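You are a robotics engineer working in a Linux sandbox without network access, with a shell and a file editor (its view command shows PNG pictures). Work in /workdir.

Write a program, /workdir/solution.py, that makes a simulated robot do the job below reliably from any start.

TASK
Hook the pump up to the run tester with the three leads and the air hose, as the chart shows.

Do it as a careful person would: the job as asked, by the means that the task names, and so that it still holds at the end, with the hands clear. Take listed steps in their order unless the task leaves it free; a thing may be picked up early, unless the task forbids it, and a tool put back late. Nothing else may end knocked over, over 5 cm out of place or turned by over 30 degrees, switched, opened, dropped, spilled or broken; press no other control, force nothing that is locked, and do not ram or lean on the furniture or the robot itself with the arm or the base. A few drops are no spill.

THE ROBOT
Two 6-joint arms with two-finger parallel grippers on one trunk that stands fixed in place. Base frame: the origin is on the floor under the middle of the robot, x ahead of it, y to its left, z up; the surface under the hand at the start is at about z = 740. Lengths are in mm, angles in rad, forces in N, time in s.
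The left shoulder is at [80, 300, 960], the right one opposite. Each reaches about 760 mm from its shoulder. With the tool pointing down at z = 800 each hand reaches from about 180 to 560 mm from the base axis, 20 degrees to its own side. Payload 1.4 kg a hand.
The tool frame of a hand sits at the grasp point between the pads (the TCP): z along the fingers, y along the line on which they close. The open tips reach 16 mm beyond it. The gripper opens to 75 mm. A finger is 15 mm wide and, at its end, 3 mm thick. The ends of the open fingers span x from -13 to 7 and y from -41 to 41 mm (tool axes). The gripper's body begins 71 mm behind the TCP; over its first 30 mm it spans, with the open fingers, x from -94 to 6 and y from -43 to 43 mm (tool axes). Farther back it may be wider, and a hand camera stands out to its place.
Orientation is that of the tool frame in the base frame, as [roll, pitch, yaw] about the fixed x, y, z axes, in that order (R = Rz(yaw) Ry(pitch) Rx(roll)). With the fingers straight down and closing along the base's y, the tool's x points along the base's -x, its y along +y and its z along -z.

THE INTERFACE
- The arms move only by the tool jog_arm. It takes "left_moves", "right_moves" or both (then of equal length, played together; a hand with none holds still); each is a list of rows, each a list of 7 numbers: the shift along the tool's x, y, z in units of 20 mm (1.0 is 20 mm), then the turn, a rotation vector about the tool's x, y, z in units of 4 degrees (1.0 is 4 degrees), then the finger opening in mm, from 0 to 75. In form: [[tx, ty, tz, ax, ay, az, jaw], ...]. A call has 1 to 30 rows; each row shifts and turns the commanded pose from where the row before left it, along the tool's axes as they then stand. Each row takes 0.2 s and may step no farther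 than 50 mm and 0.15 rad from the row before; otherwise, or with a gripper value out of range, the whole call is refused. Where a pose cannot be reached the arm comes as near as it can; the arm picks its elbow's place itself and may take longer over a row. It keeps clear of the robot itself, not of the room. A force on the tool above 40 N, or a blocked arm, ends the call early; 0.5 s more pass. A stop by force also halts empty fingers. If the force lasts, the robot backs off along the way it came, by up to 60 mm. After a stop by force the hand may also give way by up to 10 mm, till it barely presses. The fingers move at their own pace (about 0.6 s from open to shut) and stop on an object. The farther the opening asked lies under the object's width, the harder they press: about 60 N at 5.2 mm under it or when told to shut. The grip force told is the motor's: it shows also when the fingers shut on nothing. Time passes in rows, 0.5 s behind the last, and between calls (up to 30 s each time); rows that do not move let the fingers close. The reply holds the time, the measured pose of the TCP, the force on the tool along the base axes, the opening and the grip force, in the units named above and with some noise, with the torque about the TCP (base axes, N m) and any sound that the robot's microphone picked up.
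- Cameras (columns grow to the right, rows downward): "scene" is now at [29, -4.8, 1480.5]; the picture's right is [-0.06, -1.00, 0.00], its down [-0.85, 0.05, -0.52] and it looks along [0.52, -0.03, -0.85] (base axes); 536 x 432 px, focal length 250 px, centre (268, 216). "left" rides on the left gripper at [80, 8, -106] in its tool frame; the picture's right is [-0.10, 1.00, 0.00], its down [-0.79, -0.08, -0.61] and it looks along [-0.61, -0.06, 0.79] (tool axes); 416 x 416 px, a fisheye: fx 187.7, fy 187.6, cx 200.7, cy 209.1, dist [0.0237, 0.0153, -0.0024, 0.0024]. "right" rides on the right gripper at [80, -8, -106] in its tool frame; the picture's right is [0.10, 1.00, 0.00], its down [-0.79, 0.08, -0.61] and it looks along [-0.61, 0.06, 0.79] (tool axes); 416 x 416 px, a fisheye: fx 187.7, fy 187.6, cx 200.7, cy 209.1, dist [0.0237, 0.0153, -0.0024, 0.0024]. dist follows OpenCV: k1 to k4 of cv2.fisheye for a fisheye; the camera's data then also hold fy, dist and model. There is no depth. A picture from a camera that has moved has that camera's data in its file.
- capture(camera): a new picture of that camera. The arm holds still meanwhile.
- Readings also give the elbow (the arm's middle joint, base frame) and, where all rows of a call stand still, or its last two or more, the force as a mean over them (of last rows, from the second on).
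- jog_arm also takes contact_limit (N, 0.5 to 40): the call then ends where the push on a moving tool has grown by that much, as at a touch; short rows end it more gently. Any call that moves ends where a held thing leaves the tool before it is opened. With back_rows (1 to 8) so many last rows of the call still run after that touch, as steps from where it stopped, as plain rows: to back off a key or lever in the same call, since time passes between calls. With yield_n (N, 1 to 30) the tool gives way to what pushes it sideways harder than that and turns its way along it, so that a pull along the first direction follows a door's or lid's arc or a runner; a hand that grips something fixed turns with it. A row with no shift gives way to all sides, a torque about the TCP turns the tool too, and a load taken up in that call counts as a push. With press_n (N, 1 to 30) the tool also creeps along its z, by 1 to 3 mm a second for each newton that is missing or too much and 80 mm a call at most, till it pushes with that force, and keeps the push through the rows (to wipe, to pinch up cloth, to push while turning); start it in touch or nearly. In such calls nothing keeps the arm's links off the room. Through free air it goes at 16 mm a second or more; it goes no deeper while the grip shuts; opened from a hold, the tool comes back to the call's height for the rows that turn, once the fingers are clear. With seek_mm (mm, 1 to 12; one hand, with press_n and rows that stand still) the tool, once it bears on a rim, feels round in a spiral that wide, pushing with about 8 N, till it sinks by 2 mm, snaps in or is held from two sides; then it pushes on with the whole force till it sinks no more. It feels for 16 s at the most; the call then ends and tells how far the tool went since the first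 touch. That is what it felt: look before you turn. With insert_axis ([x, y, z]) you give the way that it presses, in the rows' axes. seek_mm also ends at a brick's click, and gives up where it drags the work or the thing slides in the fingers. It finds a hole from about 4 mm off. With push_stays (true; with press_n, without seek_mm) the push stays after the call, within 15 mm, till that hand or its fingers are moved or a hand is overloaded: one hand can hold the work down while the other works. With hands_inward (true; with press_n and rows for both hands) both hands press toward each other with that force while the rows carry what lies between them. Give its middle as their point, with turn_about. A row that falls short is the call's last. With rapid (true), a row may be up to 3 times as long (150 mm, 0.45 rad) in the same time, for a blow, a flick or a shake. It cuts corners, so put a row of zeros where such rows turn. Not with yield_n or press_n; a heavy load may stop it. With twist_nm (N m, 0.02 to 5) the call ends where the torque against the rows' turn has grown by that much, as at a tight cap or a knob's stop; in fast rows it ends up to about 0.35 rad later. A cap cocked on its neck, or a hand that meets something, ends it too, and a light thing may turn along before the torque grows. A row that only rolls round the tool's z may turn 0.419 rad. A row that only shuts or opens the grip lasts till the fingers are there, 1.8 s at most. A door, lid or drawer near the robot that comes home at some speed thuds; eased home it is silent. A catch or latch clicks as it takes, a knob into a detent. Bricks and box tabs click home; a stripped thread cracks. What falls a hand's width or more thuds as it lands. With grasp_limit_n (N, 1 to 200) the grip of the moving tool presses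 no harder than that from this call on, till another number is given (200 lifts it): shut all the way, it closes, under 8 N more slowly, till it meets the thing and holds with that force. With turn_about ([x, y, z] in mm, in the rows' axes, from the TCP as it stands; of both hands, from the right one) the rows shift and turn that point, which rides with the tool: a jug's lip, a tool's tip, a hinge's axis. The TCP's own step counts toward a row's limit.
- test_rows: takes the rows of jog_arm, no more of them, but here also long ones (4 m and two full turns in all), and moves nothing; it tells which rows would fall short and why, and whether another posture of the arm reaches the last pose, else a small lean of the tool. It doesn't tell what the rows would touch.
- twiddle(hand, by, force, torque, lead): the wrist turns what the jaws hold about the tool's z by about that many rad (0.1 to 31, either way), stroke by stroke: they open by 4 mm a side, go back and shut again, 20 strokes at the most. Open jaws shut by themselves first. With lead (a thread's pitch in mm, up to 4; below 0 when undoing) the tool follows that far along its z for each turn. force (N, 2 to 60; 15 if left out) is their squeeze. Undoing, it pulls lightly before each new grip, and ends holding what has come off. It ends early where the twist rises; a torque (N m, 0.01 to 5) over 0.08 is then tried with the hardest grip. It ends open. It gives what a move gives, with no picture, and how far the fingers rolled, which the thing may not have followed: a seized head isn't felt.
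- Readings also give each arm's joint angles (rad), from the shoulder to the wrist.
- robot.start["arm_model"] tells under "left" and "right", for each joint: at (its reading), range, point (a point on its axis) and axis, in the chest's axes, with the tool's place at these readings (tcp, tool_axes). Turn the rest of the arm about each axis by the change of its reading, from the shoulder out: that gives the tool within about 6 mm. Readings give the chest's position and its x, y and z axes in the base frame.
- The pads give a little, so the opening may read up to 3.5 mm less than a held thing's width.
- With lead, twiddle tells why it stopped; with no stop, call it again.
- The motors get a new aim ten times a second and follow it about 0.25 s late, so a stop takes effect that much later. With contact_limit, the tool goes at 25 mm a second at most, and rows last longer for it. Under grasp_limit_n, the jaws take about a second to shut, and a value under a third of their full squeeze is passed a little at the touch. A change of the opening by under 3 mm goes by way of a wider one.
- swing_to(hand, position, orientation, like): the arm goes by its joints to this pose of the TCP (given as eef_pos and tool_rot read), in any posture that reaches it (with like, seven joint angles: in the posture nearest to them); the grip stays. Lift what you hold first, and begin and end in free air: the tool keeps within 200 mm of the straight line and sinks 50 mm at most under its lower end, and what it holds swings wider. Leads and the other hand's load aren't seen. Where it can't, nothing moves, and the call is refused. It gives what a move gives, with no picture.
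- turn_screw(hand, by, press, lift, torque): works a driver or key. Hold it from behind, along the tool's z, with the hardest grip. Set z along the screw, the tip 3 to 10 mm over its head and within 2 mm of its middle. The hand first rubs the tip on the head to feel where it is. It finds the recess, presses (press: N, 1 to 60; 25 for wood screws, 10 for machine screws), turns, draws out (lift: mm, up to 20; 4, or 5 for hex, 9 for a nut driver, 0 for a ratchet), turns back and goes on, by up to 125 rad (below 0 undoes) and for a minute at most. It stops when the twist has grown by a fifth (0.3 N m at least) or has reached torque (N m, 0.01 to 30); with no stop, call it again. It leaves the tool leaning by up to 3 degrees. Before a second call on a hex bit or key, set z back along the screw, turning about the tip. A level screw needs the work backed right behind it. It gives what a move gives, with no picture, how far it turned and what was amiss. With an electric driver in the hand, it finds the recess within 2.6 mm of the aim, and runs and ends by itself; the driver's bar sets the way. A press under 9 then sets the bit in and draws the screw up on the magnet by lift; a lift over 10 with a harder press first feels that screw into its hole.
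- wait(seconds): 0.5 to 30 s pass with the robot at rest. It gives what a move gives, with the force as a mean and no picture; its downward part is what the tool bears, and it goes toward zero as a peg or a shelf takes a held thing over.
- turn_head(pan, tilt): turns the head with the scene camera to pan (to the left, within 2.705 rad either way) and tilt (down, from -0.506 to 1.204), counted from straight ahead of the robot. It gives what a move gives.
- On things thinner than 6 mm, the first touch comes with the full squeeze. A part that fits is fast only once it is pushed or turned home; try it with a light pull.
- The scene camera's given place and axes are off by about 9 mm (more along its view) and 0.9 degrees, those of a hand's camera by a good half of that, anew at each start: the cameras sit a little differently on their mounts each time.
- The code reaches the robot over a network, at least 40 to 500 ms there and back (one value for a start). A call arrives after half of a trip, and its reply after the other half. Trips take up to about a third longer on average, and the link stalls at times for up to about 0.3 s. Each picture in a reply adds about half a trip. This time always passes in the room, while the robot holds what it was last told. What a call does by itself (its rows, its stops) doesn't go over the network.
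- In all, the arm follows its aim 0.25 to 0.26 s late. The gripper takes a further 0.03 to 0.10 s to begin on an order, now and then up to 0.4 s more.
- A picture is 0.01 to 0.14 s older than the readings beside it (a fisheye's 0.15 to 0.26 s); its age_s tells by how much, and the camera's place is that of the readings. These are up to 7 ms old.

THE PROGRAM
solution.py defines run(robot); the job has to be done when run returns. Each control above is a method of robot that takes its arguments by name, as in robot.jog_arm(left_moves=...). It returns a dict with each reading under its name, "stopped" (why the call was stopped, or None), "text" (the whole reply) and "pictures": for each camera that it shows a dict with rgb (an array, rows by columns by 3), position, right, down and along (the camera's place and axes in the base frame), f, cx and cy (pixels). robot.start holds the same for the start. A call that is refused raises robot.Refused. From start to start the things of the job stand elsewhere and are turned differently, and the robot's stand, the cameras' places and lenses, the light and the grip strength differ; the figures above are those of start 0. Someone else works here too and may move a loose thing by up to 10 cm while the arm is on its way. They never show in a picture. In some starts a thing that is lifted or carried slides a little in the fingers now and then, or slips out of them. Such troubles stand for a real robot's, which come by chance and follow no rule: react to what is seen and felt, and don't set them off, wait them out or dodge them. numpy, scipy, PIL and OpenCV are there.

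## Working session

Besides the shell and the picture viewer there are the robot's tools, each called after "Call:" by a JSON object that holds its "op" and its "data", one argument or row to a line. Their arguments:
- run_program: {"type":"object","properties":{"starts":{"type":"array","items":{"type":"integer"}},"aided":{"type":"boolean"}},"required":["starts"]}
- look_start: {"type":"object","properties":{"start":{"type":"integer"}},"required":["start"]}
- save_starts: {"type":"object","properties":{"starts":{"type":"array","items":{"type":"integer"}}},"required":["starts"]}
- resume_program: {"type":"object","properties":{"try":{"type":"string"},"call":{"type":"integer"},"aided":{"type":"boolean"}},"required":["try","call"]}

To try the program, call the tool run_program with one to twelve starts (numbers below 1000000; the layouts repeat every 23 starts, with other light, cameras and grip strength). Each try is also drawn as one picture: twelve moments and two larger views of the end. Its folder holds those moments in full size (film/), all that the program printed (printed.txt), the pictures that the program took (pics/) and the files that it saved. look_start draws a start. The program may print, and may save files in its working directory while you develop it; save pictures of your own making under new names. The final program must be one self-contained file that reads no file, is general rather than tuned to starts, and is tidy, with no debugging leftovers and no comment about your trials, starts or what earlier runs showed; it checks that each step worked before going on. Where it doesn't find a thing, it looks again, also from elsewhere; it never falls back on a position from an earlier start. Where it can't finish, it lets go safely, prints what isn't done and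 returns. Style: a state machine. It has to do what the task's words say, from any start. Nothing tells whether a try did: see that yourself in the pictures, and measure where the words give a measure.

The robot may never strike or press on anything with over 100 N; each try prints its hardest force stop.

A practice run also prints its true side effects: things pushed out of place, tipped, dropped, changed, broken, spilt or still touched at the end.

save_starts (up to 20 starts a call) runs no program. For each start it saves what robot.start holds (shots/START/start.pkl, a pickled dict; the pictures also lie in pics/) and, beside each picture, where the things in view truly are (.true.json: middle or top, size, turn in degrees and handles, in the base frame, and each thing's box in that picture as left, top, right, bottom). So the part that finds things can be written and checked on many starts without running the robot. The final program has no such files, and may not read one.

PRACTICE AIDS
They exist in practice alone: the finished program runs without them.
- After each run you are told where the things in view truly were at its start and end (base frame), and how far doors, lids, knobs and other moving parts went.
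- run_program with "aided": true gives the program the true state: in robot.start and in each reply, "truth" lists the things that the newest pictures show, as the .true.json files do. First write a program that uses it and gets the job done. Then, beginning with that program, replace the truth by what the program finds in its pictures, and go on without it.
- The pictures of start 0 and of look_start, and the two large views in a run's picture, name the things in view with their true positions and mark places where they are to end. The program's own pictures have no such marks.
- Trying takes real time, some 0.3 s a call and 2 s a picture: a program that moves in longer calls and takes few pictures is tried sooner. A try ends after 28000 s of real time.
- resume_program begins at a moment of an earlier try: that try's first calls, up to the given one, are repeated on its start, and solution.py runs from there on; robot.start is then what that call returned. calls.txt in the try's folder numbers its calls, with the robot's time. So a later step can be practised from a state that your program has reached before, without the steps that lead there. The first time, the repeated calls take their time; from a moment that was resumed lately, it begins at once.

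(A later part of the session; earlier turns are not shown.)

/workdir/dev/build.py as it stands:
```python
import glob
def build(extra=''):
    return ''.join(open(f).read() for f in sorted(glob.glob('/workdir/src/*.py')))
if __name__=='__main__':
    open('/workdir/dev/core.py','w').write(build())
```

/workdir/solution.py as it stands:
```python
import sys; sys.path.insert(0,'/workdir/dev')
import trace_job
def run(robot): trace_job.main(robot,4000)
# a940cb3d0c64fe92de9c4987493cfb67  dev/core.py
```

View /workdir/v/a.png

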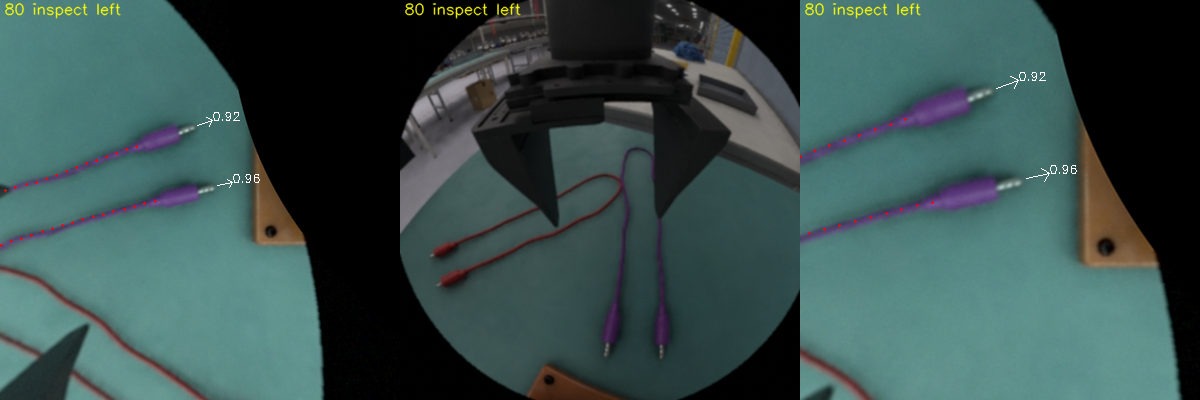

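```bash
cd /workdir && ls && ls dev | head -150 && wc -l src/*.py && md5sum solution.py dev/solution_v6.py && cat dev/final.sh dev/mk.sh
```

```text
__pycache__
dev
pics
runs
shots
solution.py
src
start0
v
__pycache__
aims.py
ana_fr.py
ana_k.py
ana_k2.py
brief.py
build.py
cand
cands.py
core.py
det
detcache.py
deteval.py
detset.py
ed28.py
ed29.py
endpics.py
exp1.py
exp_fr.py
exp_hose.py
exp_ins.py
exp_k.py
exp_obs.py
exp_rep.py
final.sh
harness.py
held.py
held2.pkl
kin.py
lib.py
mk.sh
mktpl.py
mont.py
panel.py
perc.py
plot.py
pm.py
pulls.npy
restore.py
seed.pkl
show.py
solution_v6.py
src_v1
src_v2
src_v3
src_v4
src_v5
src_v6
src_v7a
stat.py
sub.py
sv.py
t1.py
t10.py
t11.py
t12.py
t13.py
t14.py
t15.py
t16.py
t2.py
t20.py
t21.py
t22.py
t23.py
t24.py
t25.py
t3.py
t30.py
t31.py
t4.py
t40.py
t41.py
t42.py
t5.py
t50.py
t51.py
t52.py
t53.py
t6.py
t60.py
t61.py
t62.pkl
t62.py
t63.pkl
t63.py
t64.py
t65.py
t66.py
t67.pkl
t67.py
t68.py
t69.py
t7.py
t70.py
t71.py
t8.py
t80.py
t81.py
t82.py
t83.py
t84.py
t85.py
t86.py
t87.py
t88.py
t89.py
t9.py
t90.py
t91.py
t92.py
t93.py
t94.py
t95.py
t96.py
tplH.pkl
tpl_pump.pkl
trace_job.py
vw.py
   16 src/a_head.py
  180 src/b_geom.py
   83 src/c_panel.py
  236 src/d_plugs.py
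  296 src/e_arm.py
  182 src/f_plan.py
  520 src/g_job.py
   72 src/y_faces.py
    4 src/z_run.py
 1589 total
12ab6556256f088ada9ac580ceaa120a  solution.py
69ef12b59207f78b2328c15583d1d829  dev/solution_v6.py
#!/bin/bash
cd /workdir; python3 dev/build.py; cat src/*.py > solution.py; python3 -m py_compile solution.py && md5sum solution.py && wc solution.py
#!/bin/bash
cd /workdir; python3 dev/build.py
cat > solution.py <<F
import sys; sys.path.insert(0,'/workdir/dev')
import trace_job
def run(robot): trace_job.main(robot,${1:-2500})
F
echo "# $(md5sum dev/core.py)" >> solution.py
```

```bash
cd /workdir && cat src/a_head.py src/b_geom.py src/f_plan.py src/z_run.py
```

```text
"""Hook a pump up to a run tester with three leads and an air hose.

Poses are 4 x 4 matrices in the base frame (mm).  A plug's frame lies at its
shoulder, a socket's at its mouth; both have x along the way in and z up.
"""
import base64
import re
from dataclasses import dataclass, field
from itertools import product

import cv2
import numpy as np
from scipy.optimize import least_squares
from scipy.spatial.transform import Rotation

TABLE = 740.0


# ---------------------------------------------------------------- geometry

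def shift(x=0.0, y=0.0, z=0.0):
    pose = np.eye(4)
    pose[:3, 3] = x, y, z
    return pose


def turn(x=0.0, y=0.0, z=0.0):
    """The pose that turns by this rotation vector, in degrees."""
    pose = np.eye(4)
    pose[:3, :3] = Rotation.from_rotvec([x, y, z], degrees=True).as_matrix()
    return pose


def rotvec(pose):
    return Rotation.from_matrix(pose[..., :3, :3]).as_rotvec(degrees=True)


def inv(pose):
    return np.linalg.inv(pose)


def carry(pose, points):
    return np.asarray(points, float) @ np.swapaxes(pose[..., :3, :3], -1, -2) + (
        pose[..., None, :3, 3] if pose.ndim > 2 else pose[:3, 3])


def from_axes(axes, place):
    left, _, right = np.linalg.svd(np.array(axes, float).T)
    pose = shift(*place)
    pose[:3, :3] = left @ right
    return pose


def heading(pose):
    return np.degrees(np.arctan2(pose[1, 0], pose[0, 0]))


def distance(a, b):
    return np.linalg.norm(a[:3, 3] - b[:3, 3])


def hand(lean=0.0, roll=0.0):
    """Tool axes for fingers that lean toward x, rolled about x, camera behind."""
    return turn(x=roll) @ turn(y=-lean) @ np.diag([-1.0, 1.0, -1.0, 1.0])


def line(a, b, step, least=0):
    """Poses on the straight way from a (left out) to b, at most step apart."""
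    spin = rotvec(inv(a) @ b)
    count = int(max(distance(a, b) / step, np.linalg.norm(spin) / 6, least)) + 1
    return np.array([shift(*(b - a)[:3, 3] * part) @ a @ turn(*spin * part)
                     for part in np.arange(1, count + 1) / count])


def apart(poses, pose):
    """The distance of each pose from another one, seen from above."""
    return np.linalg.norm(poses[..., :2, 3] - pose[:2, 3], axis=-1)


def shaded(eyes, points, solids):
    """Whether a solid stands in each line of sight.  Solids are (frame, boxes)."""
    hit = False
    for frame, boxes in solids:
        start = carry(inv(frame), eyes)[..., None]
        ray = carry(inv(frame), points)[..., None] - start + 1e-9
        for box in np.reshape(boxes, (-1, 3, 2)):
            ends = (box - start) / ray
            hit = hit | (np.maximum(ends.min(-1).max(-1), 0) < np.minimum(ends.max(-1).min(-1), 1))
    return hit


class Chain:
    """Kinematics of one arm, for many postures at once."""
    JOINTS = [0, 1, 3, 4, 5, 6]
    GIVE = np.array([0, 4e-5, 3e-5, 0, 0, 0])  # rad for each mm of the hand's lever
    USUAL_LEVERS = np.array([0, 330, 200, 0, 0, 0])

    def __init__(self, model, chest):
        self.zero, self.limits, point, axis = (
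            np.array(model[key], float)[self.JOINTS] for key in ('at', 'range', 'point', 'axis'))
        self.limits[2, 0] = 0.35  # a straighter elbow does not follow its orders
        self.point = point + chest
        self.axis = axis / np.linalg.norm(axis, axis=1, keepdims=True)
        self.skew = np.cross(np.eye(3), self.axis[:, None])
        self.tool = from_axes(model['tool_axes'], np.add(model['tcp'], chest))

    def links(self, angles):
        """Tool poses, and a point on each joint's axis and that axis."""
        change = (np.atleast_2d(angles) - self.zero)[..., None, None]
        steps = np.tile(np.eye(4), (len(change), 6, 1, 1))
        steps[..., :3, :3] += np.sin(change) * self.skew + (1 - np.cos(change)) * (self.skew @ self.skew)
        steps[..., :3, 3] = self.point - (steps[..., :3, :3] @ self.point[..., None])[..., 0]
        for joint in range(1, 6):
            steps[:, joint] = steps[:, joint - 1] @ steps[:, joint]
        points = (steps[..., :3, :3] @ self.point[..., None])[..., 0] + steps[..., :3, 3]
        axes = (steps[..., :3, :3] @ self.axis[..., None])[..., 0]
        return steps[:, 5] @ self.tool, points, axes

    def forward(self, angles):
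        poses = self.links(angles)[0]
        return poses if np.ndim(angles) > 1 else poses[0]

    def sag(self, angles):
        """How much more than usual the arm's weight bends shoulder and elbow, unnoticed by the motors."""
        poses, points, axes = self.links(angles)
        levers = np.cross(carry(poses, [[-15, 0, -90]]) - points, axes)[..., 2]
        return (self.GIVE * (levers - self.USUAL_LEVERS)).reshape(np.shape(angles))

    def solve(self, poses, seed=None):
        """Joint angles for each pose, and whether they reach it."""
        wrist = carry(poses, [[0, 0, -166]])[:, 0] - self.point[0]
        angles = np.tile([0.0, 0.6, 1.4, 0.5, 1.57, 0.0], (len(poses), 1))
        angles[:, 0] = np.arctan2(wrist[:, 1], wrist[:, 0]) * self.axis[0, 2]
        if seed is not None:
            angles[:] = seed
        miss = np.full(len(poses), np.inf)
        busy = np.arange(len(poses))
        for _ in range(30):
            tool, points, axes = self.links(angles[busy])
            goal = poses[busy]
            error = np.hstack([goal[:, :3, 3] - tool[:, :3, 3],
                               150 * np.radians(rotvec(goal[:, :3, :3] @ tool[:, :3, :3].transpose(0, 2, 1)))])
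            miss[busy] = np.linalg.norm(error, axis=1)
            slope = np.concatenate([np.cross(axes, tool[:, None, :3, 3] - points), 150 * axes], 2)
            step = np.linalg.solve(slope @ slope.transpose(0, 2, 1) + 10 * np.eye(6), slope @ error[..., None])[..., 0]
            step /= np.maximum(1, np.abs(step).max(1, keepdims=True) / 0.5)
            angles[busy] = np.clip(angles[busy] + step, self.limits[:, 0] - 0.15, self.limits[:, 1] + 0.15)
            busy = busy[miss[busy] > 0.02]
            if not len(busy):
                break
        return angles, miss < 0.5

    def room(self, angles):
        """How far the joint nearest to its stop is from it."""
        return np.minimum(angles - self.limits[:, 0], self.limits[:, 1] - angles).min(-1)


# ------------------------------------------------------------------ cameras

class View:
    """A picture with its lens and the camera's pose."""

    def __init__(self, picture):
        self.rgb = picture['rgb'].astype(np.float32)
        self.pose = from_axes([picture[key] for key in ('right', 'down', 'along')], picture['position'])
        self.focal = np.array([picture['f'], picture.get('fy', picture['f'])])
        self.centre = np.array([picture['cx'], picture['cy']])
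        self.fisheye = picture.get('dist')
        self.free = np.ones(self.rgb.shape[:2], np.float32)

    def image_of(self, local):
        """Pixels of points given in the camera's axes."""
        if self.fisheye is None:
            return self.centre + self.focal * local[..., :2] / np.maximum(local[..., 2:], 1)
        radius = np.linalg.norm(local[..., :2], axis=-1, keepdims=True) + 1e-9
        angle = np.arctan2(radius, local[..., 2:])
        bent = angle * np.polyval([*self.fisheye[::-1], 1], angle ** 2)
        return self.centre + self.focal * local[..., :2] * bent / radius

    def pixels(self, points):
        return self.image_of(carry(inv(self.pose), points))

    def sample(self, image, points, blend=cv2.INTER_LINEAR):
        """What an image of this view shows at a 2D array of points."""
        return cv2.remap(image, self.pixels(points).astype(np.float32), None, blend)

    def pixel_size(self, point):
        return np.linalg.norm(point - self.pose[:3, 3]) / self.focal[0]


def blur(image, sigma):
    return cv2.GaussianBlur(image, (0, 0), sigma) if sigma > 0.2 else image


def gray(rgb):
    return rgb @ np.array([0.3, 0.59, 0.11], np.float32)


# ----------------------------------------------------------------- planning

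LEAN = 49  # the hand's body then clears the panel, and its camera the table
TETHER = 270, 350  # between these distances from its other end, a plug's cable is neither slack nor taut
RUN_UP = shift(-110, 0, 28)
ROBOT = np.eye(4), [(-150, 156, -430, 430, 795, 890), (-20, 130, 235, 365, 870, 1010), (-20, 130, -365, -235, 870, 1010)]
PLACES = np.array([shift(x, y, TABLE) for x in range(282, 480, 28) for y in range(-420, 480, 35)])
HEADINGS = np.array([turn(z=angle) for angle in range(-90, 91, 30)])
SPOTS = (PLACES[:, None] @ HEADINGS[1:-1]).reshape(-1, 4, 4)


@dataclass
class Plan:
    """A grasp and what follows it: 'plug' it into the panel, 'move' it to the target, or 'pull' its cable there."""
    kind: str
    cost: float
    arm: Arm
    handle: np.ndarray
    width: float
    grasp: np.ndarray
    opening: float
    panel: Panel = None
    target: np.ndarray = None


def cheapest(plans):
    return min((plan for plan in plans if np.isfinite(plan.cost)), key=lambda plan: plan.cost, default=None)


def grasp_for(width, opening, lean, roll=0, flip=0):
    """The tool in a lying plug's frame: fingertips on the table, beside the middle of its body."""
    axes = turn(z=flip) @ hand(lean, roll)
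    up = (turn(z=flip) @ turn(x=roll))[:3, 2]
    low = carry(axes, np.vstack(fingers(opening)))[:, 2].min()
    return shift(*([-12 - 16 * axes[0, 2], 0, 0] - up * (width / 2 + low) / up[2])) @ axes


def span_of(grasp, width):
    """From where to where along a lying handle the fingers are low enough to pinch a cable that crosses it."""
    edges = carry(grasp, EDGES)
    low = edges[edges[:, 2] < 15 - width / 2, 0]
    return low.min(), low.max()


def slack(lead, span):
    """The cost of laying a plug this near to where its cable comes from; a thick one then coils up."""
    return lead.thickness ** 2 / 100 * np.maximum(0, TETHER[0] - span)


def strain(arm, poses, opening, solids, margin=5, heights=(0, 45)):
    """The cost of going down to each pose: high near joint stops and solids, infinite beyond."""
    cost = np.zeros(len(poses))
    for height in heights:
        able = np.flatnonzero(np.isfinite(cost))
        if len(able):
            angles, room = arm.solve(shift(z=height) @ poses[able])
            gaps = np.full(len(able), -1.0)
            gaps[room > 0.05] = arm.clearance(angles[room > 0.05], opening, solids)
            cost[able] += np.where(gaps < margin, np.inf,
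                                   60 * np.maximum(0, 0.25 - room) + 2.5 * np.maximum(0, 14 - gaps))
    return cost


class Planner:
    """Chooses how to take up a plug, and where to lay one that cannot go to its socket as it lies."""

    def __init__(self, arms, leads, solids):
        grasp = grasp_for(13, 24, LEAN)
        self.arms, self.failures = arms, []
        self.reach, self.ease = {}, {}
        for arm in arms:
            for lead in leads:
                for panel in lead.labels:
                    pose = lead.socket(panel) @ grasp
                    able = (arm.solve([shift(20, 0, 20) @ pose])[1][0] > 0.3
                            and np.isfinite(strain(arm, pose[None], 20, solids)[0]))
                    self.reach[arm, lead, panel] = 0.03 * abs(pose[1, 3] - 300 * arm.side) if able else np.inf
            poses = shift(z=6.5) @ PLACES[:, None] @ HEADINGS @ grasp
            costs = strain(arm, poses.reshape(-1, 4, 4), 24, solids, 25).reshape(len(PLACES), -1)
            swung = np.minimum(costs, 35)
            self.ease[arm] = (costs[:, 1:-1] + swung[:, :-2] + swung[:, 2:]).ravel()
        self.scene = self.solids = None

    def penalty(self, handle, kind=None):
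        """A cost for each grasp, of one kind or of any, that was made here and put no plug home."""
        return 45 * sum(kind in (failed, None) and distance(handle, place) < 40 for failed, place in self.failures)

    def tension(self, lead, targets, overhang=0):
        """For each target, the cost of drawing taut, or of coiling, a lead that is plugged in at its other end."""
        spans = [apart(targets, lead.socket(panel)) + overhang for panel in lead.plugged]
        return sum(1.5 * np.maximum(0, span - TETHER[1]) + slack(lead, span) for span in spans)

    def spots(self, lead, plug):
        """For each spot, how poor a place it is to lay this plug."""
        outline = carry(SPOTS, [[x, 0, 0] for x in (8, -12, -30)])
        others, anything = (self.scene.at(self.scene.space(but), outline).min(1) for but in (lead, None))
        ease = np.min([self.ease[arm] + self.reach[arm, lead, panel] for arm in self.arms for panel in lead.wanting], 0)
        return (2 * np.maximum(0, 36 - others) + 0.5 * np.maximum(0, 36 - anything) + np.where(others < 8, np.inf, 0)
                + 0.04 * apart(SPOTS, plug) + self.tension(lead, SPOTS)
                + np.where(np.isfinite(ease), ease, 150 + 0.2 * np.abs(SPOTS[:, 1, 3])))

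    def choose(self, lead, plug, arms, ground):
        """The cheapest plan for a plug with any of these arms, or None."""
        plans = []
        for least, options in ((-10, self.plugging), (25, self.moving), (85, self.pulling)):
            if all(plan.cost > least for plan in plans):
                plans += options(lead, plug, arms, ground, least)
        return cheapest(plans)

    def plugging(self, lead, plug, arms, ground, base):
        width = 2 * lead.radius
        for arm, play in product(arms, (7, 11, 15)):
            panel = min(lead.wanting, key=lambda panel: self.reach[arm, lead, panel])
            grasp = grasp_for(width, width + play, LEAN)
            cost = (base + self.reach[arm, lead, panel] + strain(arm, (plug @ grasp)[None], width + play, self.solids)[0]
                    + 260 * ground.crowding(plug, width, width + play, span_of(grasp, width))
                    + 0.7 * (15 - play) + self.penalty(plug, 'plug'))
            yield Plan('plug', cost, arm, plug, width, grasp, width + play, panel)

    def moving(self, lead, plug, arms, ground, base):
        width = 2 * lead.radius
        targets = shift(z=lead.radius) @ SPOTS
        costs = (base + self.spots(lead, plug) + 100 * (apart(SPOTS, plug) < 20) + self.penalty(plug, 'move')
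                 + 0.05 * np.abs(rotvec(inv(plug) @ targets)[:, 2]))
        if not lead.plugged:
            costs += slack(lead, apart(SPOTS, ground.trail(lead, plug)[-1]))
        for arm in arms:
            ways = [(cost + 0.7 * (14 - play), grasp, width + play) for play in (8, 14)
                    for cost, grasp in self.grasps(arm, plug, width, width + play, (0, 18, -18), ground)]
            for cost, grasp, opening in sorted(ways, key=lambda way: way[0])[:8]:
                total, target = self.landing(arm, grasp, targets, costs, RUN_UP)
                yield Plan('move', cost + total, arm, plug, width, grasp, opening, target=target)

    def pulling(self, lead, plug, arms, ground, base):
        """Plans that pinch the cable behind a plug and draw the plug out by it.

        A thick cable may stand off the table, most of all near its socket, and is then misplaced by a slanting view.
        """
        width, opening, trail, handles = lead.thickness, 4 * lead.thickness + 4, ground.trail(lead, plug), []
        for handle in ground.strands(lead):
            middle = handle @ shift(-12)
            if apart(middle, plug) > 52 and all(apart(middle, lead.socket(panel)) > 21 * width for panel in lead.plugged):
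                stray = np.clip(apart(trail, middle).min() - 6, 0, 12)
                _, aside, above = (inv(middle) @ ground.view.pose)[:3, 3]
                cost = (base + 0.1 * apart(middle, plug) + 9 * stray + width ** 2 * abs(aside) / above
                        + self.penalty(handle, 'pull'))
                handles.append((cost + 100 * ground.crowding(handle, width, opening, (-20, -4)), cost, handle))
        space = self.scene.space(lead)
        for _, cost, handle in sorted(handles, key=lambda entry: entry[0])[:12]:
            length, gaps = apart(handle, plug), apart(PLACES, plug) + 1
            trailing = PLACES[:, :3, 3] + (plug - PLACES)[:, :3, 3] * (length / gaps)[:, None]
            room = self.scene.at(space, np.stack([trailing, PLACES[:, :3, 3]], 1))
            targets = np.tile(handle, (len(PLACES), 1, 1))
            targets[:, :2, 3] = PLACES[:, :2, 3]
            costs = (cost + 0.5 * np.abs(gaps - length - 110) + np.maximum(0, [55, 20] - room).sum(1)
                     + 0.5 * np.maximum(0, np.abs(trailing[:, 0] - 375) - 60) + self.tension(lead, targets, length))
            for arm in arms:
                for taking, grasp in self.grasps(arm, handle, width, opening, (0,), ground)[:1]:
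                    total, target = self.landing(arm, grasp, targets, costs)
                    yield Plan('pull', taking + total, arm, handle, width, grasp, opening, target=target)

    def grasps(self, arm, handle, width, opening, rolls, ground):
        """The ways for an arm to take a handle, as (cost, grasp), the best first."""
        ways = list(product((0, 25, -20, LEAN), rolls, (0, 180)))
        grasps = np.array([grasp_for(width, opening, *way) for way in ways])
        costs = strain(arm, handle @ grasps, opening, self.solids)
        costs += [2 * abs(roll) + abs(lean) / 20 + 190 * ground.crowding(handle, width, opening, span_of(grasp, width))
                  for (lean, roll, _), grasp in zip(ways, grasps)]
        return [(costs[way], grasps[way]) for way in np.argsort(costs) if np.isfinite(costs[way])]

    def landing(self, arm, grasp, targets, costs, approach=None):
        """The best of the targets for what an arm holds, as (cost, target)."""
        near = np.linalg.norm(targets[:, :2, 3] - arm.chain.point[0, :2], axis=1) < 620
        best = np.argsort(np.where(near, costs, np.inf))[:20 if approach is None else 90]
        costs, targets = costs[best], targets[best]
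        costs += strain(arm, targets @ grasp, 22, self.solids, 15)
        if approach is not None:
            costs += strain(arm, targets @ approach @ grasp, 22, self.solids, 20, (0,))
            costs += 0.5 * np.maximum(0, 270 - (targets @ approach)[:, 0, 3])
        return costs.min(), targets[costs.argmin()]


def run(robot):
    Job(robot).run()
```

```bash
cd /workdir && cp dev/solution_v6.py solution.py && cp -r src dev/src_v7b && cat src/g_job.py | head -270
```

```text
# ------------------------------------------------------------------ the job

class Job:
    """The state machine.  Each state is a method that returns the next one."""
    TABLE_AREA = (130, -700), (720, 700)
    # Try by try: across and up from the socket's middle, and how far the plug is taken to dip in the fingers.
    AIMS = (0, 1, 0), (0, 2.5, 0), (0, 1, 6), (0, 1, 12), (0, 1, 18), (1.5, 2, 0), (-1.5, 2, 0), (0, 0, -6)
    APRON = 70  # a plug that lies nearer to a panel may get shut in by those in the sockets above it
    MOST_SETBACKS = 40
    MOST_ROUNDS = 140

    def __init__(self, robot):
        self.robot = robot
        self.panels = make_panels()
        self.arms = [Arm(robot, name) for name in ('left', 'right')]
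        self.leads = make_leads(*self.panels)
        self.glances = [(0, 0), (0.2, -0.1), (-0.2, -0.1), (0, -0.25), (0, -0.05)]
        self.scene_fix = np.eye(4)
        self.scene = self.planner = self.aim = self.plan = self.socket = self.hold = None
        self.lead = self.leads[0]
        self.rounds = self.misses = 0
        self.proud, self.reseated = [], []

    def run(self):
        ways_out = {self.draw_back: self.find_panels, self.find_panels: self.find_panels,
                    self.calibrate: self.find_panels, self.give_up: None,
                    self.enter: self.withdraw, self.push: self.withdraw,
                    self.bring: self.set_aside, self.measure: self.set_aside, self.withdraw: self.set_aside,
                    self.lift: self.put_down, self.lay_down: self.put_down, self.set_aside: self.put_down,
                    self.get_clear: self.survey}
        state = self.draw_back
        while state:
            try:
                state = state()
            except (Setback, self.robot.Refused) as trouble:
                print(f'{state.__name__}: {trouble}')
                self.lead.setbacks += 1
                state = ways_out.get(state, self.get_clear)

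    # what the states share

    def solids(self):
        plugs = [(lead.socket(panel), [(-38, 0, -8, 8, -8, 8)]) for lead in self.leads for panel in lead.plugged]
        return [ROBOT, *((panel.pose, panel.solids) for panel in self.panels if panel.pose is not None), *plugs]

    def park(self, *arms):
        for arm in arms or self.arms:
            if distance(arm.pose, arm.parking) > 40:
                arm.travel(arm.parking, self.solids(), 30, 45)

    def park_other(self, arm):
        self.park(self.arms[arm is self.arms[0]])

    def look_over(self):
        view = View(self.robot.capture(camera='scene')['pictures']['scene'])
        view.pose = self.scene_fix @ view.pose
        return view

    def go_to_any(self, arm, poses, costs, margin):
        """Go to the cheapest of these poses that the arm reaches in the clear; tells whether it got there."""
        poses = np.array(poses)
        angles, room = arm.solve(poses)
        able = np.flatnonzero((room > 0.08) & (lowest(poses, arm.jaw) > 30))
        able = able[arm.clearance(angles[able], arm.jaw, self.solids()) > margin]
        if not len(able):
            return False
        costs = np.array(costs, float) + 6 * np.abs(angles - arm.angles).max(1)
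        try:
            arm.travel(poses[able[costs[able].argmin()]], self.solids(), margin)
        except Setback as trouble:
            print(f'{arm.name} hand: {trouble}')
            return False
        return True

    def move_to_first(self, arm, goals, margin, step=15):
        """Go straight to the first of these poses that the arm reaches in the clear, if there is one."""
        able = np.isfinite(strain(arm, np.array(goals), arm.opening, self.solids(), margin, (0,)))
        if able.any():
            arm.move(goals[able.argmax()], step)

    def face_panel(self, arm, panel, yaw, lean, roll, slope, margin=25, nearest=160):
        """Bring the camera as near to a panel as the hand allows, from one direction."""
        ranges = range(nearest, nearest + 180, 15)
        axes = turn(z=yaw) @ hand(lean, roll)
        eyes = [panel.pose @ shift(*panel.middle) @ turn(z=yaw) @ turn(y=slope) @ shift(-back) for back in ranges]
        return self.go_to_any(arm, [shift(*eye[:3, 3] - carry(axes, EYE)) @ axes for eye in eyes], ranges, margin)

    def sight_panel(self, arm, panel, search):
        """Measure a panel with the hand's camera and refit the calibration."""
        view, guess = arm.look(), panel.pose
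        if search:
            about = shift(*panel.middle)
            guess = panel.search(view, [guess @ about @ shift(x) @ turn(x=roll) @ inv(about)
                                        for x in range(-30, 31, 15) for roll in (-5, 0, 5)], 60, 45)[1]
        found, match = panel.align(view, guess, (2, 1, 0.5))
        if match > 0.85:
            arm.sightings.append((panel, arm.angles, inv(view.pose) @ found))
            refit(self.arms, self.panels)

    def sight_fingers(self, arm):
        """Find the camera's seat from how the fingertips show against bare mat."""
        places = [(x, arm.side * y) for x in range(260, 420, 30) for y in range(0, 460, 30)]
        space = self.scene.space()
        for _ in range(4):
            patches = np.array([[(x + 25, y + aside) for aside in (-50, 0, 50)] for x, y in places], float)
            costs = -np.minimum(self.scene.at(space, patches).min(1), 70)
            arm.jaw = 70.0
            self.go_to_any(arm, [shift(*place, TABLE + 65) @ hand() for place in places], costs, 45)
            arm.tips = []
            for opening in (70, 45, 22):
                arm.grip(opening)
                arm.sight_tips()
            refit(self.arms, self.panels)
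            if (np.linalg.norm(arm.tip_errors(), axis=1) < 1.1).sum() >= 5:
                return
            places = [place for place in places if np.linalg.norm(place - arm.pose[:2, 3]) > 50]

    def look_down(self, arm, place, heights=(180, 215, 260), facing=None):
        """The table about a place as the hand's camera sees it from above, or None if it cannot."""
        self.park_other(arm)
        ways = np.array(list(product(range(-150, 181, 30), (0, -15, 15, 30), heights, (0, 13, 24))), float)
        yaws, leans, heights, slants = ways.T
        backs = heights * np.tan(np.radians(leans + slants))
        poses = np.array([shift(*place, TABLE) @ turn(z=yaw) @ shift(*[-back, 0, height] - carry(hand(lean), EYE))
                          @ hand(lean) for yaw, lean, back, height in zip(yaws, leans, backs, heights)])
        around = [[*place, TABLE + 7]] + 14 * np.array([[1, 0, 0], [-1, 0, 0], [0, 1, 0], [0, -1, 0]])
        hidden = shaded(carry(poses, [EYE]), around, self.solids()[1:]).mean(1)
        costs = 0.15 * heights + 50 * np.abs(backs) / heights + 0.1 * np.abs(leans) + 200 * hidden
        if facing is not None:
            costs += 6 * (1 - np.cos(np.radians(yaws - facing)))
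        if not self.go_to_any(arm, poses, costs, 18):
            return None
        ground = Ground(arm.look(), np.subtract(place, 300), np.add(place, 300), self.leads, self.solids()[1:])
        arm.balance = ground.balance
        return ground

    def look_closely(self, arm, plug):
        """The arm that got a view of a plug, the given one if it can, and that view."""
        for arm in sorted(self.arms, key=lambda other: other is not arm):
            ground = self.look_down(arm, (plug @ shift(-12))[:2, 3], facing=heading(plug))
            if ground:
                return arm, ground
        self.lead.phantoms.append(plug)
        raise Setback(f'no view of the {self.lead.name}')

    def aim_at(self, plugs, ground):
        """Settle the plug to look at closely, and the arm that looks.  One that lies against a panel goes first."""
        plugs = sorted((plug for plug in plugs if self.gap(plug) < self.APRON), key=self.gap)[:1] or plugs
        plans = [(self.planner.choose(self.lead, plug, self.arms, ground), plug) for plug in plugs]
        plan, plug = min(plans, key=lambda pair: pair[0].cost if pair[0] else np.inf)
        self.aim = plan.arm if plan else self.arms[int(plug[1, 3] < 0)], plug

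    def gap(self, plug):
        """The distance of a plug's middle from the pump or the tester."""
        return min(np.linalg.norm(np.clip(local, box[:, 0], box[:, 1]) - local) for panel in self.panels
                   for local in [(inv(panel.pose) @ plug @ shift(-12))[:3, 3]]
                   for box in np.reshape(panel.solids, (-1, 3, 2)))

    def delay(self, lead, plugs):
        """Leads that are begun, stiff or near the panels go first; those hemmed in or troublesome go later."""
        hemmed = sum(self.scene.crowding(plug, 2 * lead.radius, 2 * lead.radius + 11, (-30, -6)) for plug in plugs)
        gap = min((self.gap(plug) for plug in plugs), default=400)
        return (gap - 450 * (gap < self.APRON) + 100 * hemmed + 60 * lead.setbacks - 60 * lead.thickness
                - 400 * len(lead.plugged) - 100 * (lead is self.lead and self.rounds > 1))

    def held(self):
        """The pose of the plug in the fingers."""
        return self.plan.arm.pose @ inv(self.hold)

    def bear(self, shoulder, force=0):
        """Aim the held plug at a place in the socket's frame and push it inward; tells of an early stop.

        A hard push slants downward, along the fingers, which spares the soft wrist.
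        """
        pose = self.socket @ shift(*shoulder)
        push = pose[:3, :3] @ [force, 0, min(0, 10 - force)]
        return self.plan.arm.press(pose @ self.hold, push, carry(pose, [PIN / 2, 0, 0]))

    def shoulder(self):
        """Where the held plug's shoulder is in the socket's frame."""
        return (inv(self.socket) @ self.held())[:3, 3]

    # the states

    def draw_back(self):
        for arm in self.arms:
            arm.move(shift(-90, 0, max(0, 930 - arm.pose[2, 3])) @ arm.pose @ turn(y=-10), 35)
        return self.find_panels

    def find_panels(self):
        """Find the pump and the tester with the scene camera; each time anew, the head looks another way."""
        if not self.glances:
            return self.give_up
        glance = self.glances.pop(0)
        self.park()
        if any(glance):
            pan, tilt = np.add(self.robot.start['head pan, tilt'], glance).tolist()
            self.robot.turn_head(pan=pan, tilt=tilt)
        view = self.look_over()
        found = [panel.search(view, [shift(x, 0, TABLE + panel.height) for x in range(340, 720, 5)], 600, 0)
                 for panel in self.panels]
        if min(score for score, _ in found) < 0.6:
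            raise Setback('the pump and the tester are not both in sight')
        for panel, (_, pose) in zip(self.panels, found):
            panel.pose = pose
        for arm in self.arms:
            arm.sightings.clear()
        self.scene = Ground(view, *self.TABLE_AREA, self.leads, self.solids()[1:])
        return self.calibrate

    def calibrate(self):
        """Each hand looks at its fingertips, at its own panel from many sides, and at the other one."""
        first_seen = np.mean([panel.pose[:2, 3] for panel in self.panels], 0)
        for arm, (own, other) in zip(self.arms, (self.panels, self.panels[::-1])):
            self.sight_fingers(arm)
            arm.jaw = 75.0
            for direction in ((0, 47, 0, 25), (30, 50, 20, 22), (-25, 42, 20, 32), (-30, 50, -20, 22),
                              (25, 42, -20, 32), (0, 66, 0, 10), (0, 30, 0, 42)):
                unsure = len(arm.sightings) < 2
                if self.face_panel(arm, own, *direction, 50 if unsure else 25):
                    self.sight_panel(arm, own, unsure)
            if len(arm.sightings) < 3:
                raise Setback(f'the {arm.name} hand does not see its panel')
            for yaw in (-10, -35):
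                if self.face_panel(arm, other, yaw * arm.side, 47, 0, 25, 50):
                    self.sight_panel(arm, other, True)
            self.park(arm)
        self.scene_fix = shift(*np.mean([panel.pose[:2, 3] for panel in self.panels], 0) - first_seen)
        self.planner = Planner(self.arms, self.leads, self.solids())
        return self.survey

    def survey(self):
        """Look over the table and settle which plug to take next."""
        self.plan = None
        self.rounds += 1
        if self.rounds > self.MOST_ROUNDS:
            return self.give_up
        self.park()
        if any('pop' in arm.sounds for arm in self.arms) or not any(lead.wanting for lead in self.leads):
            return self.verify
        hopeful = [lead for lead in self.leads if lead.wanting and lead.setbacks < self.MOST_SETBACKS]
        if not hopeful:
            return self.give_up
        refit(self.arms, self.panels)
        self.planner.solids = self.solids()
        self.planner.scene = self.scene = Ground(self.look_over(), *self.TABLE_AREA, self.leads, self.solids()[1:])
        plugs = {lead: self.scene.loose_plugs(lead) for lead in hopeful}
        self.lead = min(hopeful, key=lambda lead: self.delay(lead, plugs[lead]))
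        if not plugs[self.lead]:
            return self.search
        self.aim_at(plugs[self.lead], self.scene)
        return self.inspect

    def search(self):
        """Look for the lead's plugs with the hands' cameras, from several places."""
        for arm in self.arms:
            for x, y in ((380, 40), (430, 280), (400, 500)):
                ground = self.look_down(arm, (x, y * arm.side), (240, 280, 320))
                plugs = ground and ground.loose_plugs(self.lead)
                if plugs:
                    self.aim_at(plugs, ground)
                    return self.inspect
        return self.fish

    def fish(self):
        """With no plug to be seen, draw the lead out by its cable where a plug may be hidden."""
        lead = self.lead
        strands = sorted(self.scene.strands(lead), key=lambda pose: np.hypot(pose[0, 3] - 390, pose[1, 3] / 3))
```

```bash
cd /workdir && cat src/g_job.py | tail -n +271
```

```text
        ends = [*lead.phantoms, *strands[-1:]]
        if not ends:
            raise Setback(f'the {lead.name} is not in sight')
        end = ends[self.rounds % len(ends)]
        arm, ground = self.look_closely(self.arms[int(end[1, 3] < 0)], end)
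        self.plan = cheapest(self.planner.pulling(lead, end, [arm], ground, 0))
        if not self.plan:
            raise Setback(f'no way to grasp the {lead.name}')
        return self.pick

    def inspect(self):
        """Measure the plug from close by and plan the grasp anew."""
        lead, (arm, plug), asked = self.lead, self.aim, []
        for _ in range(4):
            asked.append(arm)
            arm, ground = self.look_closely(arm, plug)
            found = [(distance(pose @ shift(-12), plug @ shift(-12)), score, pose) for score, pose in ground.plugs(lead)]
            found = [(strayed, score, pose) for strayed, score, pose in found if score > (0.6 if strayed > 30 else 0.5)]
            if not found:
                break
            strayed, _, plug = min(found, key=lambda fit: fit[0] - 500 * fit[1] + self.planner.penalty(fit[2]) / 2)
            if strayed > 40:
                asked.clear()
                continue
            plan = self.planner.choose(lead, plug, self.arms, ground)
            if not plan:
                lead.phantoms += [self.aim[1], plug]
                raise Setback(f'no way to grasp the {lead.name}')
            own = plan if plan.arm is arm else self.planner.choose(lead, plug, [arm], ground)
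            self.plan = own if own and own.cost < plan.cost + 15 else plan
            if self.plan.arm in (arm, *asked):
                return self.pick
            arm = plan.arm
        lead.phantoms += [self.aim[1], plug]
        raise Setback(f'no plug of the {lead.name} lies here')

    def pick(self):
        """Set the fingertips on the table beside the handle and shut them."""
        plan, arm = self.plan, self.plan.arm
        self.planner.failures.append((plan.kind, plan.handle))
        goal = plan.handle @ plan.grasp
        self.park_other(arm)
        arm.jaw = plan.opening
        arm.travel(shift(z=45) @ goal, self.solids())
        arm.settle(shift(z=17) @ goal, np.array([0, 0, -15]), (1.6, 1.6, 4), 3)
        if arm.touch_down(goal) > 7:
            raise Setback('the fingers came down on something')
        arm.press(arm.pose, [0, 0, -4], carry(arm.pose, [0, 0, 16]))
        touch, height = arm.angles, (arm.pose - goal)[2, 3]
        arm.grip(0)
        if not plan.width - 4.5 < arm.opening < plan.width + 0.3:
            raise Setback(f'the fingers shut to {arm.opening} mm')
        if -10 < height < 5:
            arm.touches.append(touch)
        if plan.kind == 'plug':
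            tool = inv(plan.handle) @ arm.pose
            grasp = grasp_for(plan.width, 0, np.degrees(np.arctan2(tool[0, 2], -tool[2, 2])))
            plan.grasp = shift(tool[0, 3] - grasp[0, 3]) @ grasp
        self.lead.phantoms.clear()
        return self.lift

    def lift(self):
        """Lift what is held; a plug goes backward first, so that its pin hooks no cable.

        A loose lead is drawn away from the panels before it is turned round, lest its cable be laid over them.
        """
        plan, arm = self.plan, self.plan.arm
        if plan.kind != 'pull':
            self.move_to_first(arm, [shift(*-25 * plan.handle[:3, 0]) @ shift(z=8) @ arm.pose], 8, 8)
        arm.move(shift(z=25 if plan.kind == 'pull' else 45) @ arm.pose)
        if plan.kind == 'move' and not self.lead.plugged and plan.handle[:3, 0] @ plan.target[:3, 0] < 0.3:
            backs = np.linspace(max(0, 200 - self.gap(plan.handle)), 0, 5)
            self.move_to_first(arm, [shift(-back, 0, 20) @ arm.pose for back in backs], 15)
        return self.bring if plan.kind == 'plug' else self.lay_down

    def lay_down(self):
        """Carry what is held to the target; a plug comes in pin first, so that its cable trails."""
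        plan, arm = self.plan, self.plan.arm
        goal = plan.target @ plan.grasp
        if plan.kind == 'pull':
            arm.travel(shift(z=25) @ goal, self.solids(), step=18, height=25)
        else:
            arm.travel(plan.target @ RUN_UP @ plan.grasp, self.solids(), step=22)
        arm.move(shift(z=10) @ goal)
        arm.touch_down(goal)
        return self.get_clear

    def bring(self):
        plan = self.plan
        self.socket, self.hold, self.misses = self.lead.socket(plan.panel), plan.grasp, 0
        plan.arm.travel(self.socket @ shift(-PIN - 35, 0, 35) @ self.hold, self.solids(), step=22)
        return self.measure

    def measure(self):
        """Hold the plug before its socket, and measure both in one picture."""
        lead, plan, arm, panel = self.lead, self.plan, self.plan.arm, self.plan.panel
        self.hold = inv(dip(self.AIMS[self.misses][2])) @ plan.grasp
        for _ in range(2):
            arm.approach(self.socket @ shift(-PIN - 12) @ self.hold, 12 * self.socket[:3, 0])
            view = arm.look()
            seat = seat_of(view, arm.balance, lead, self.held())
            if seat is None:
                raise Setback('the plug does not show between the fingers')
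            seats = np.array([seat, seat @ dip(-rotvec(seat)[1])] if self.misses < 2 else [seat])
            able = np.isfinite(strain(arm, self.socket @ inv(seats) @ self.hold, 13, self.solids()[:3], 2, (0,)))
            if not able.any():
                raise Setback('the plug sits too far askew')
            seat = seats[able.argmax()]
            self.hold = inv(seat) @ self.hold
            if abs(rotvec(seat)[1]) < 3:
                break
        guesses = panel.pose, panel.search(view, [panel.pose], 12, 12)[1]
        found, match = max((panel.align(view, guess, (2, 1, 0.5), 30) for guess in guesses), key=lambda fit: fit[1])
        place = carry(found, [0, -panel.sockets[lead.labels[panel]], 0])
        error = place + arm.stretch * (place - view.pose[:3, 3]) - lead.socket(panel)[:3, 3]
        if match > 0.7 and np.linalg.norm(error) < 15:
            self.socket = shift(*error) @ lead.socket(panel)
        return self.enter

    def enter(self):
        """Slide the pin into the socket's mouth, and feel whether it is held there."""
        arm, aim = self.plan.arm, self.AIMS[self.misses][:2]
        arm.sounds = [sound for sound in arm.sounds if sound == 'pop']
        arm.settle(self.socket @ shift(-PIN - 9, *aim) @ self.hold, 12 * self.socket[:3, 0], (3, 0.8, 1.3), 3)
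        goal = (-3, *aim)
        for force in (0, 5, 9):
            self.bear(goal, force)
            depth, across, up = self.shoulder()
            if not arm.latched and (abs(across) > 5 or not -7 < up < 7):
                return self.withdraw
            goal = depth + 2, across, up
        return self.push if arm.latched or depth > -9 else self.withdraw

    def push(self):
        """Push harder and harder, till the plug snaps home, and ease off; hardest only with the pin well in."""
        arm, (_, across, up) = self.plan.arm, self.shoulder()
        snapped = self.plan.panel in self.lead.plugged
        for force in (8, 15) if snapped else (12, 15, 18, 22):
            depth, _, height = self.shoulder()
            astray = height < up - 4 or (force > 15 and depth < -2.3)
            if arm.latched or astray or self.bear((depth + 2, across, up), force):
                break
        self.bear((self.shoulder()[0] - 5, across / 2, up / 2))
        if snapped or arm.latched:
            return self.release
        depth, _, up = self.shoulder()
        return self.regrip if depth > 1.5 and up > -3.5 and self.misses + 1 < len(self.AIMS) else self.withdraw

    def regrip(self):
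        """Take a fresh hold of a plug that sticks in its socket, so that the fingertips stay off the panel."""
        plan, arm = self.plan, self.plan.arm
        self.misses += 1
        arm.grip(plan.width + 9)
        plan.grasp = self.hold = grasp_for(plan.width, 0, LEAN)
        arm.move(self.socket @ shift(-7) @ self.hold, 5)
        arm.grip(0)
        if arm.opening < plan.width - 4.5:
            raise Setback('the plug is not between the fingers')
        return self.push

    def withdraw(self):
        """Back out along the socket's axis, for another try if one is left."""
        arm = self.plan.arm
        self.lead.plugged.discard(self.plan.panel)
        arm.follow(arm.straight(shift(*-(PIN + 12 + self.shoulder()[0]) * self.socket[:3, 0]) @ arm.pose, 6))
        self.misses += 1
        if self.misses == len(self.AIMS):
            self.planner.reach[arm, self.lead, self.plan.panel] += 25
            raise Setback('the plug does not go home')
        return self.measure

    def release(self):
        self.lead.plugged.add(self.plan.panel)
        self.planner.failures = [entry for entry in self.planner.failures if entry[1] is not self.plan.handle]
        self.plan.arm.grip(self.plan.width + 6)
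        self.plan.arm.move(shift(-14, 0, 50) @ self.plan.arm.pose)
        return self.survey

    def set_aside(self):
        """Choose a good spot for a plug that has to be taken up afresh."""
        plan = self.plan
        if plan.arm.opening < 2:
            return self.get_clear
        costs = self.planner.spots(self.lead, self.held())
        cost, plan.target = self.planner.landing(plan.arm, plan.grasp, shift(z=plan.width / 2) @ SPOTS, costs, RUN_UP)
        return self.lay_down if np.isfinite(cost) else self.put_down

    def put_down(self):
        """Lower what is held where it is, or a little farther from the panels."""
        arm = self.plan.arm
        if arm.opening > 0.8:
            down = shift(z=-lowest(arm.pose, 0)) @ arm.pose
            goals = np.array([shift(-back, 0, 0) @ down for back in range(0, 130, 20)])
            goal = goals[np.isfinite(strain(arm, goals, 22, self.solids(), 8)).argmax()]
            arm.move(shift((goal - down)[0, 3]) @ arm.pose)
            arm.move(shift(z=15) @ goal)
            arm.touch_down(goal)
        return self.get_clear

    def get_clear(self):
        """Let go and lift the hands."""
        for arm in self.arms:
            if distance(arm.pose, arm.parking) > 40:
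                if arm.jaw == 0:
                    arm.grip(max(arm.opening + 16, 22))
                arm.rise(50)
        return self.survey

    def verify(self):
        """See that each plug still sits in its socket, and as deep as its neighbours."""
        self.proud = []
        for arm, panel in zip(self.arms, self.panels):
            arm.jaw, arm.sounds = 75.0, []
            if self.face_panel(arm, panel, 0, 20, 0, 48, nearest=250):
                view = arm.look()
                gaps = {lead: gap_of(view, arm.balance, lead, lead.socket(panel))
                        for lead in self.leads if panel in lead.plugged}
                for lead, gap in gaps.items():
                    if gap is None:
                        print(f'verify: the {lead.name} has come out of {lead.labels[panel]}')
                        lead.plugged.remove(panel)
                    elif gap > np.percentile([other for other in gaps.values() if other is not None], 25) + 1.7:
                        self.proud.append((lead, panel))
            self.park(arm)
        self.proud = [plug for plug in self.proud if plug not in self.reseated]
        if any(lead.wanting for lead in self.leads):
            return self.survey
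        if self.proud:
            return self.reseat
        print('All eight plugs are home.')
        return None

    def reseat(self):
        """Go to a plug that a tug on its cable has drawn out a little, to press it home again."""
        self.reseated.append(self.proud[0])
        self.lead, panel = self.proud[0]
        arm = min(self.arms, key=lambda arm: self.planner.reach[arm, self.lead, panel])
        width, self.socket, self.misses = 2 * self.lead.radius, self.lead.socket(panel), 0
        self.plan = Plan('plug', 0, arm, self.socket, width, grasp_for(width, 0, LEAN), width + 9, panel)
        goal = self.socket @ shift(-7) @ self.plan.grasp
        arm.jaw = self.plan.opening
        arm.travel(shift(-14, 0, 55) @ goal, self.solids())
        arm.settle(shift(z=20) @ goal, np.array([0, 0, -15]), (2.5, 1.5, 4), 3)
        return self.regrip

    def give_up(self):
        for lead in self.leads:
            for panel in lead.wanting:
                print(f'Not done: the {lead.name} is not in {lead.labels[panel]}.')
        self.park()
```

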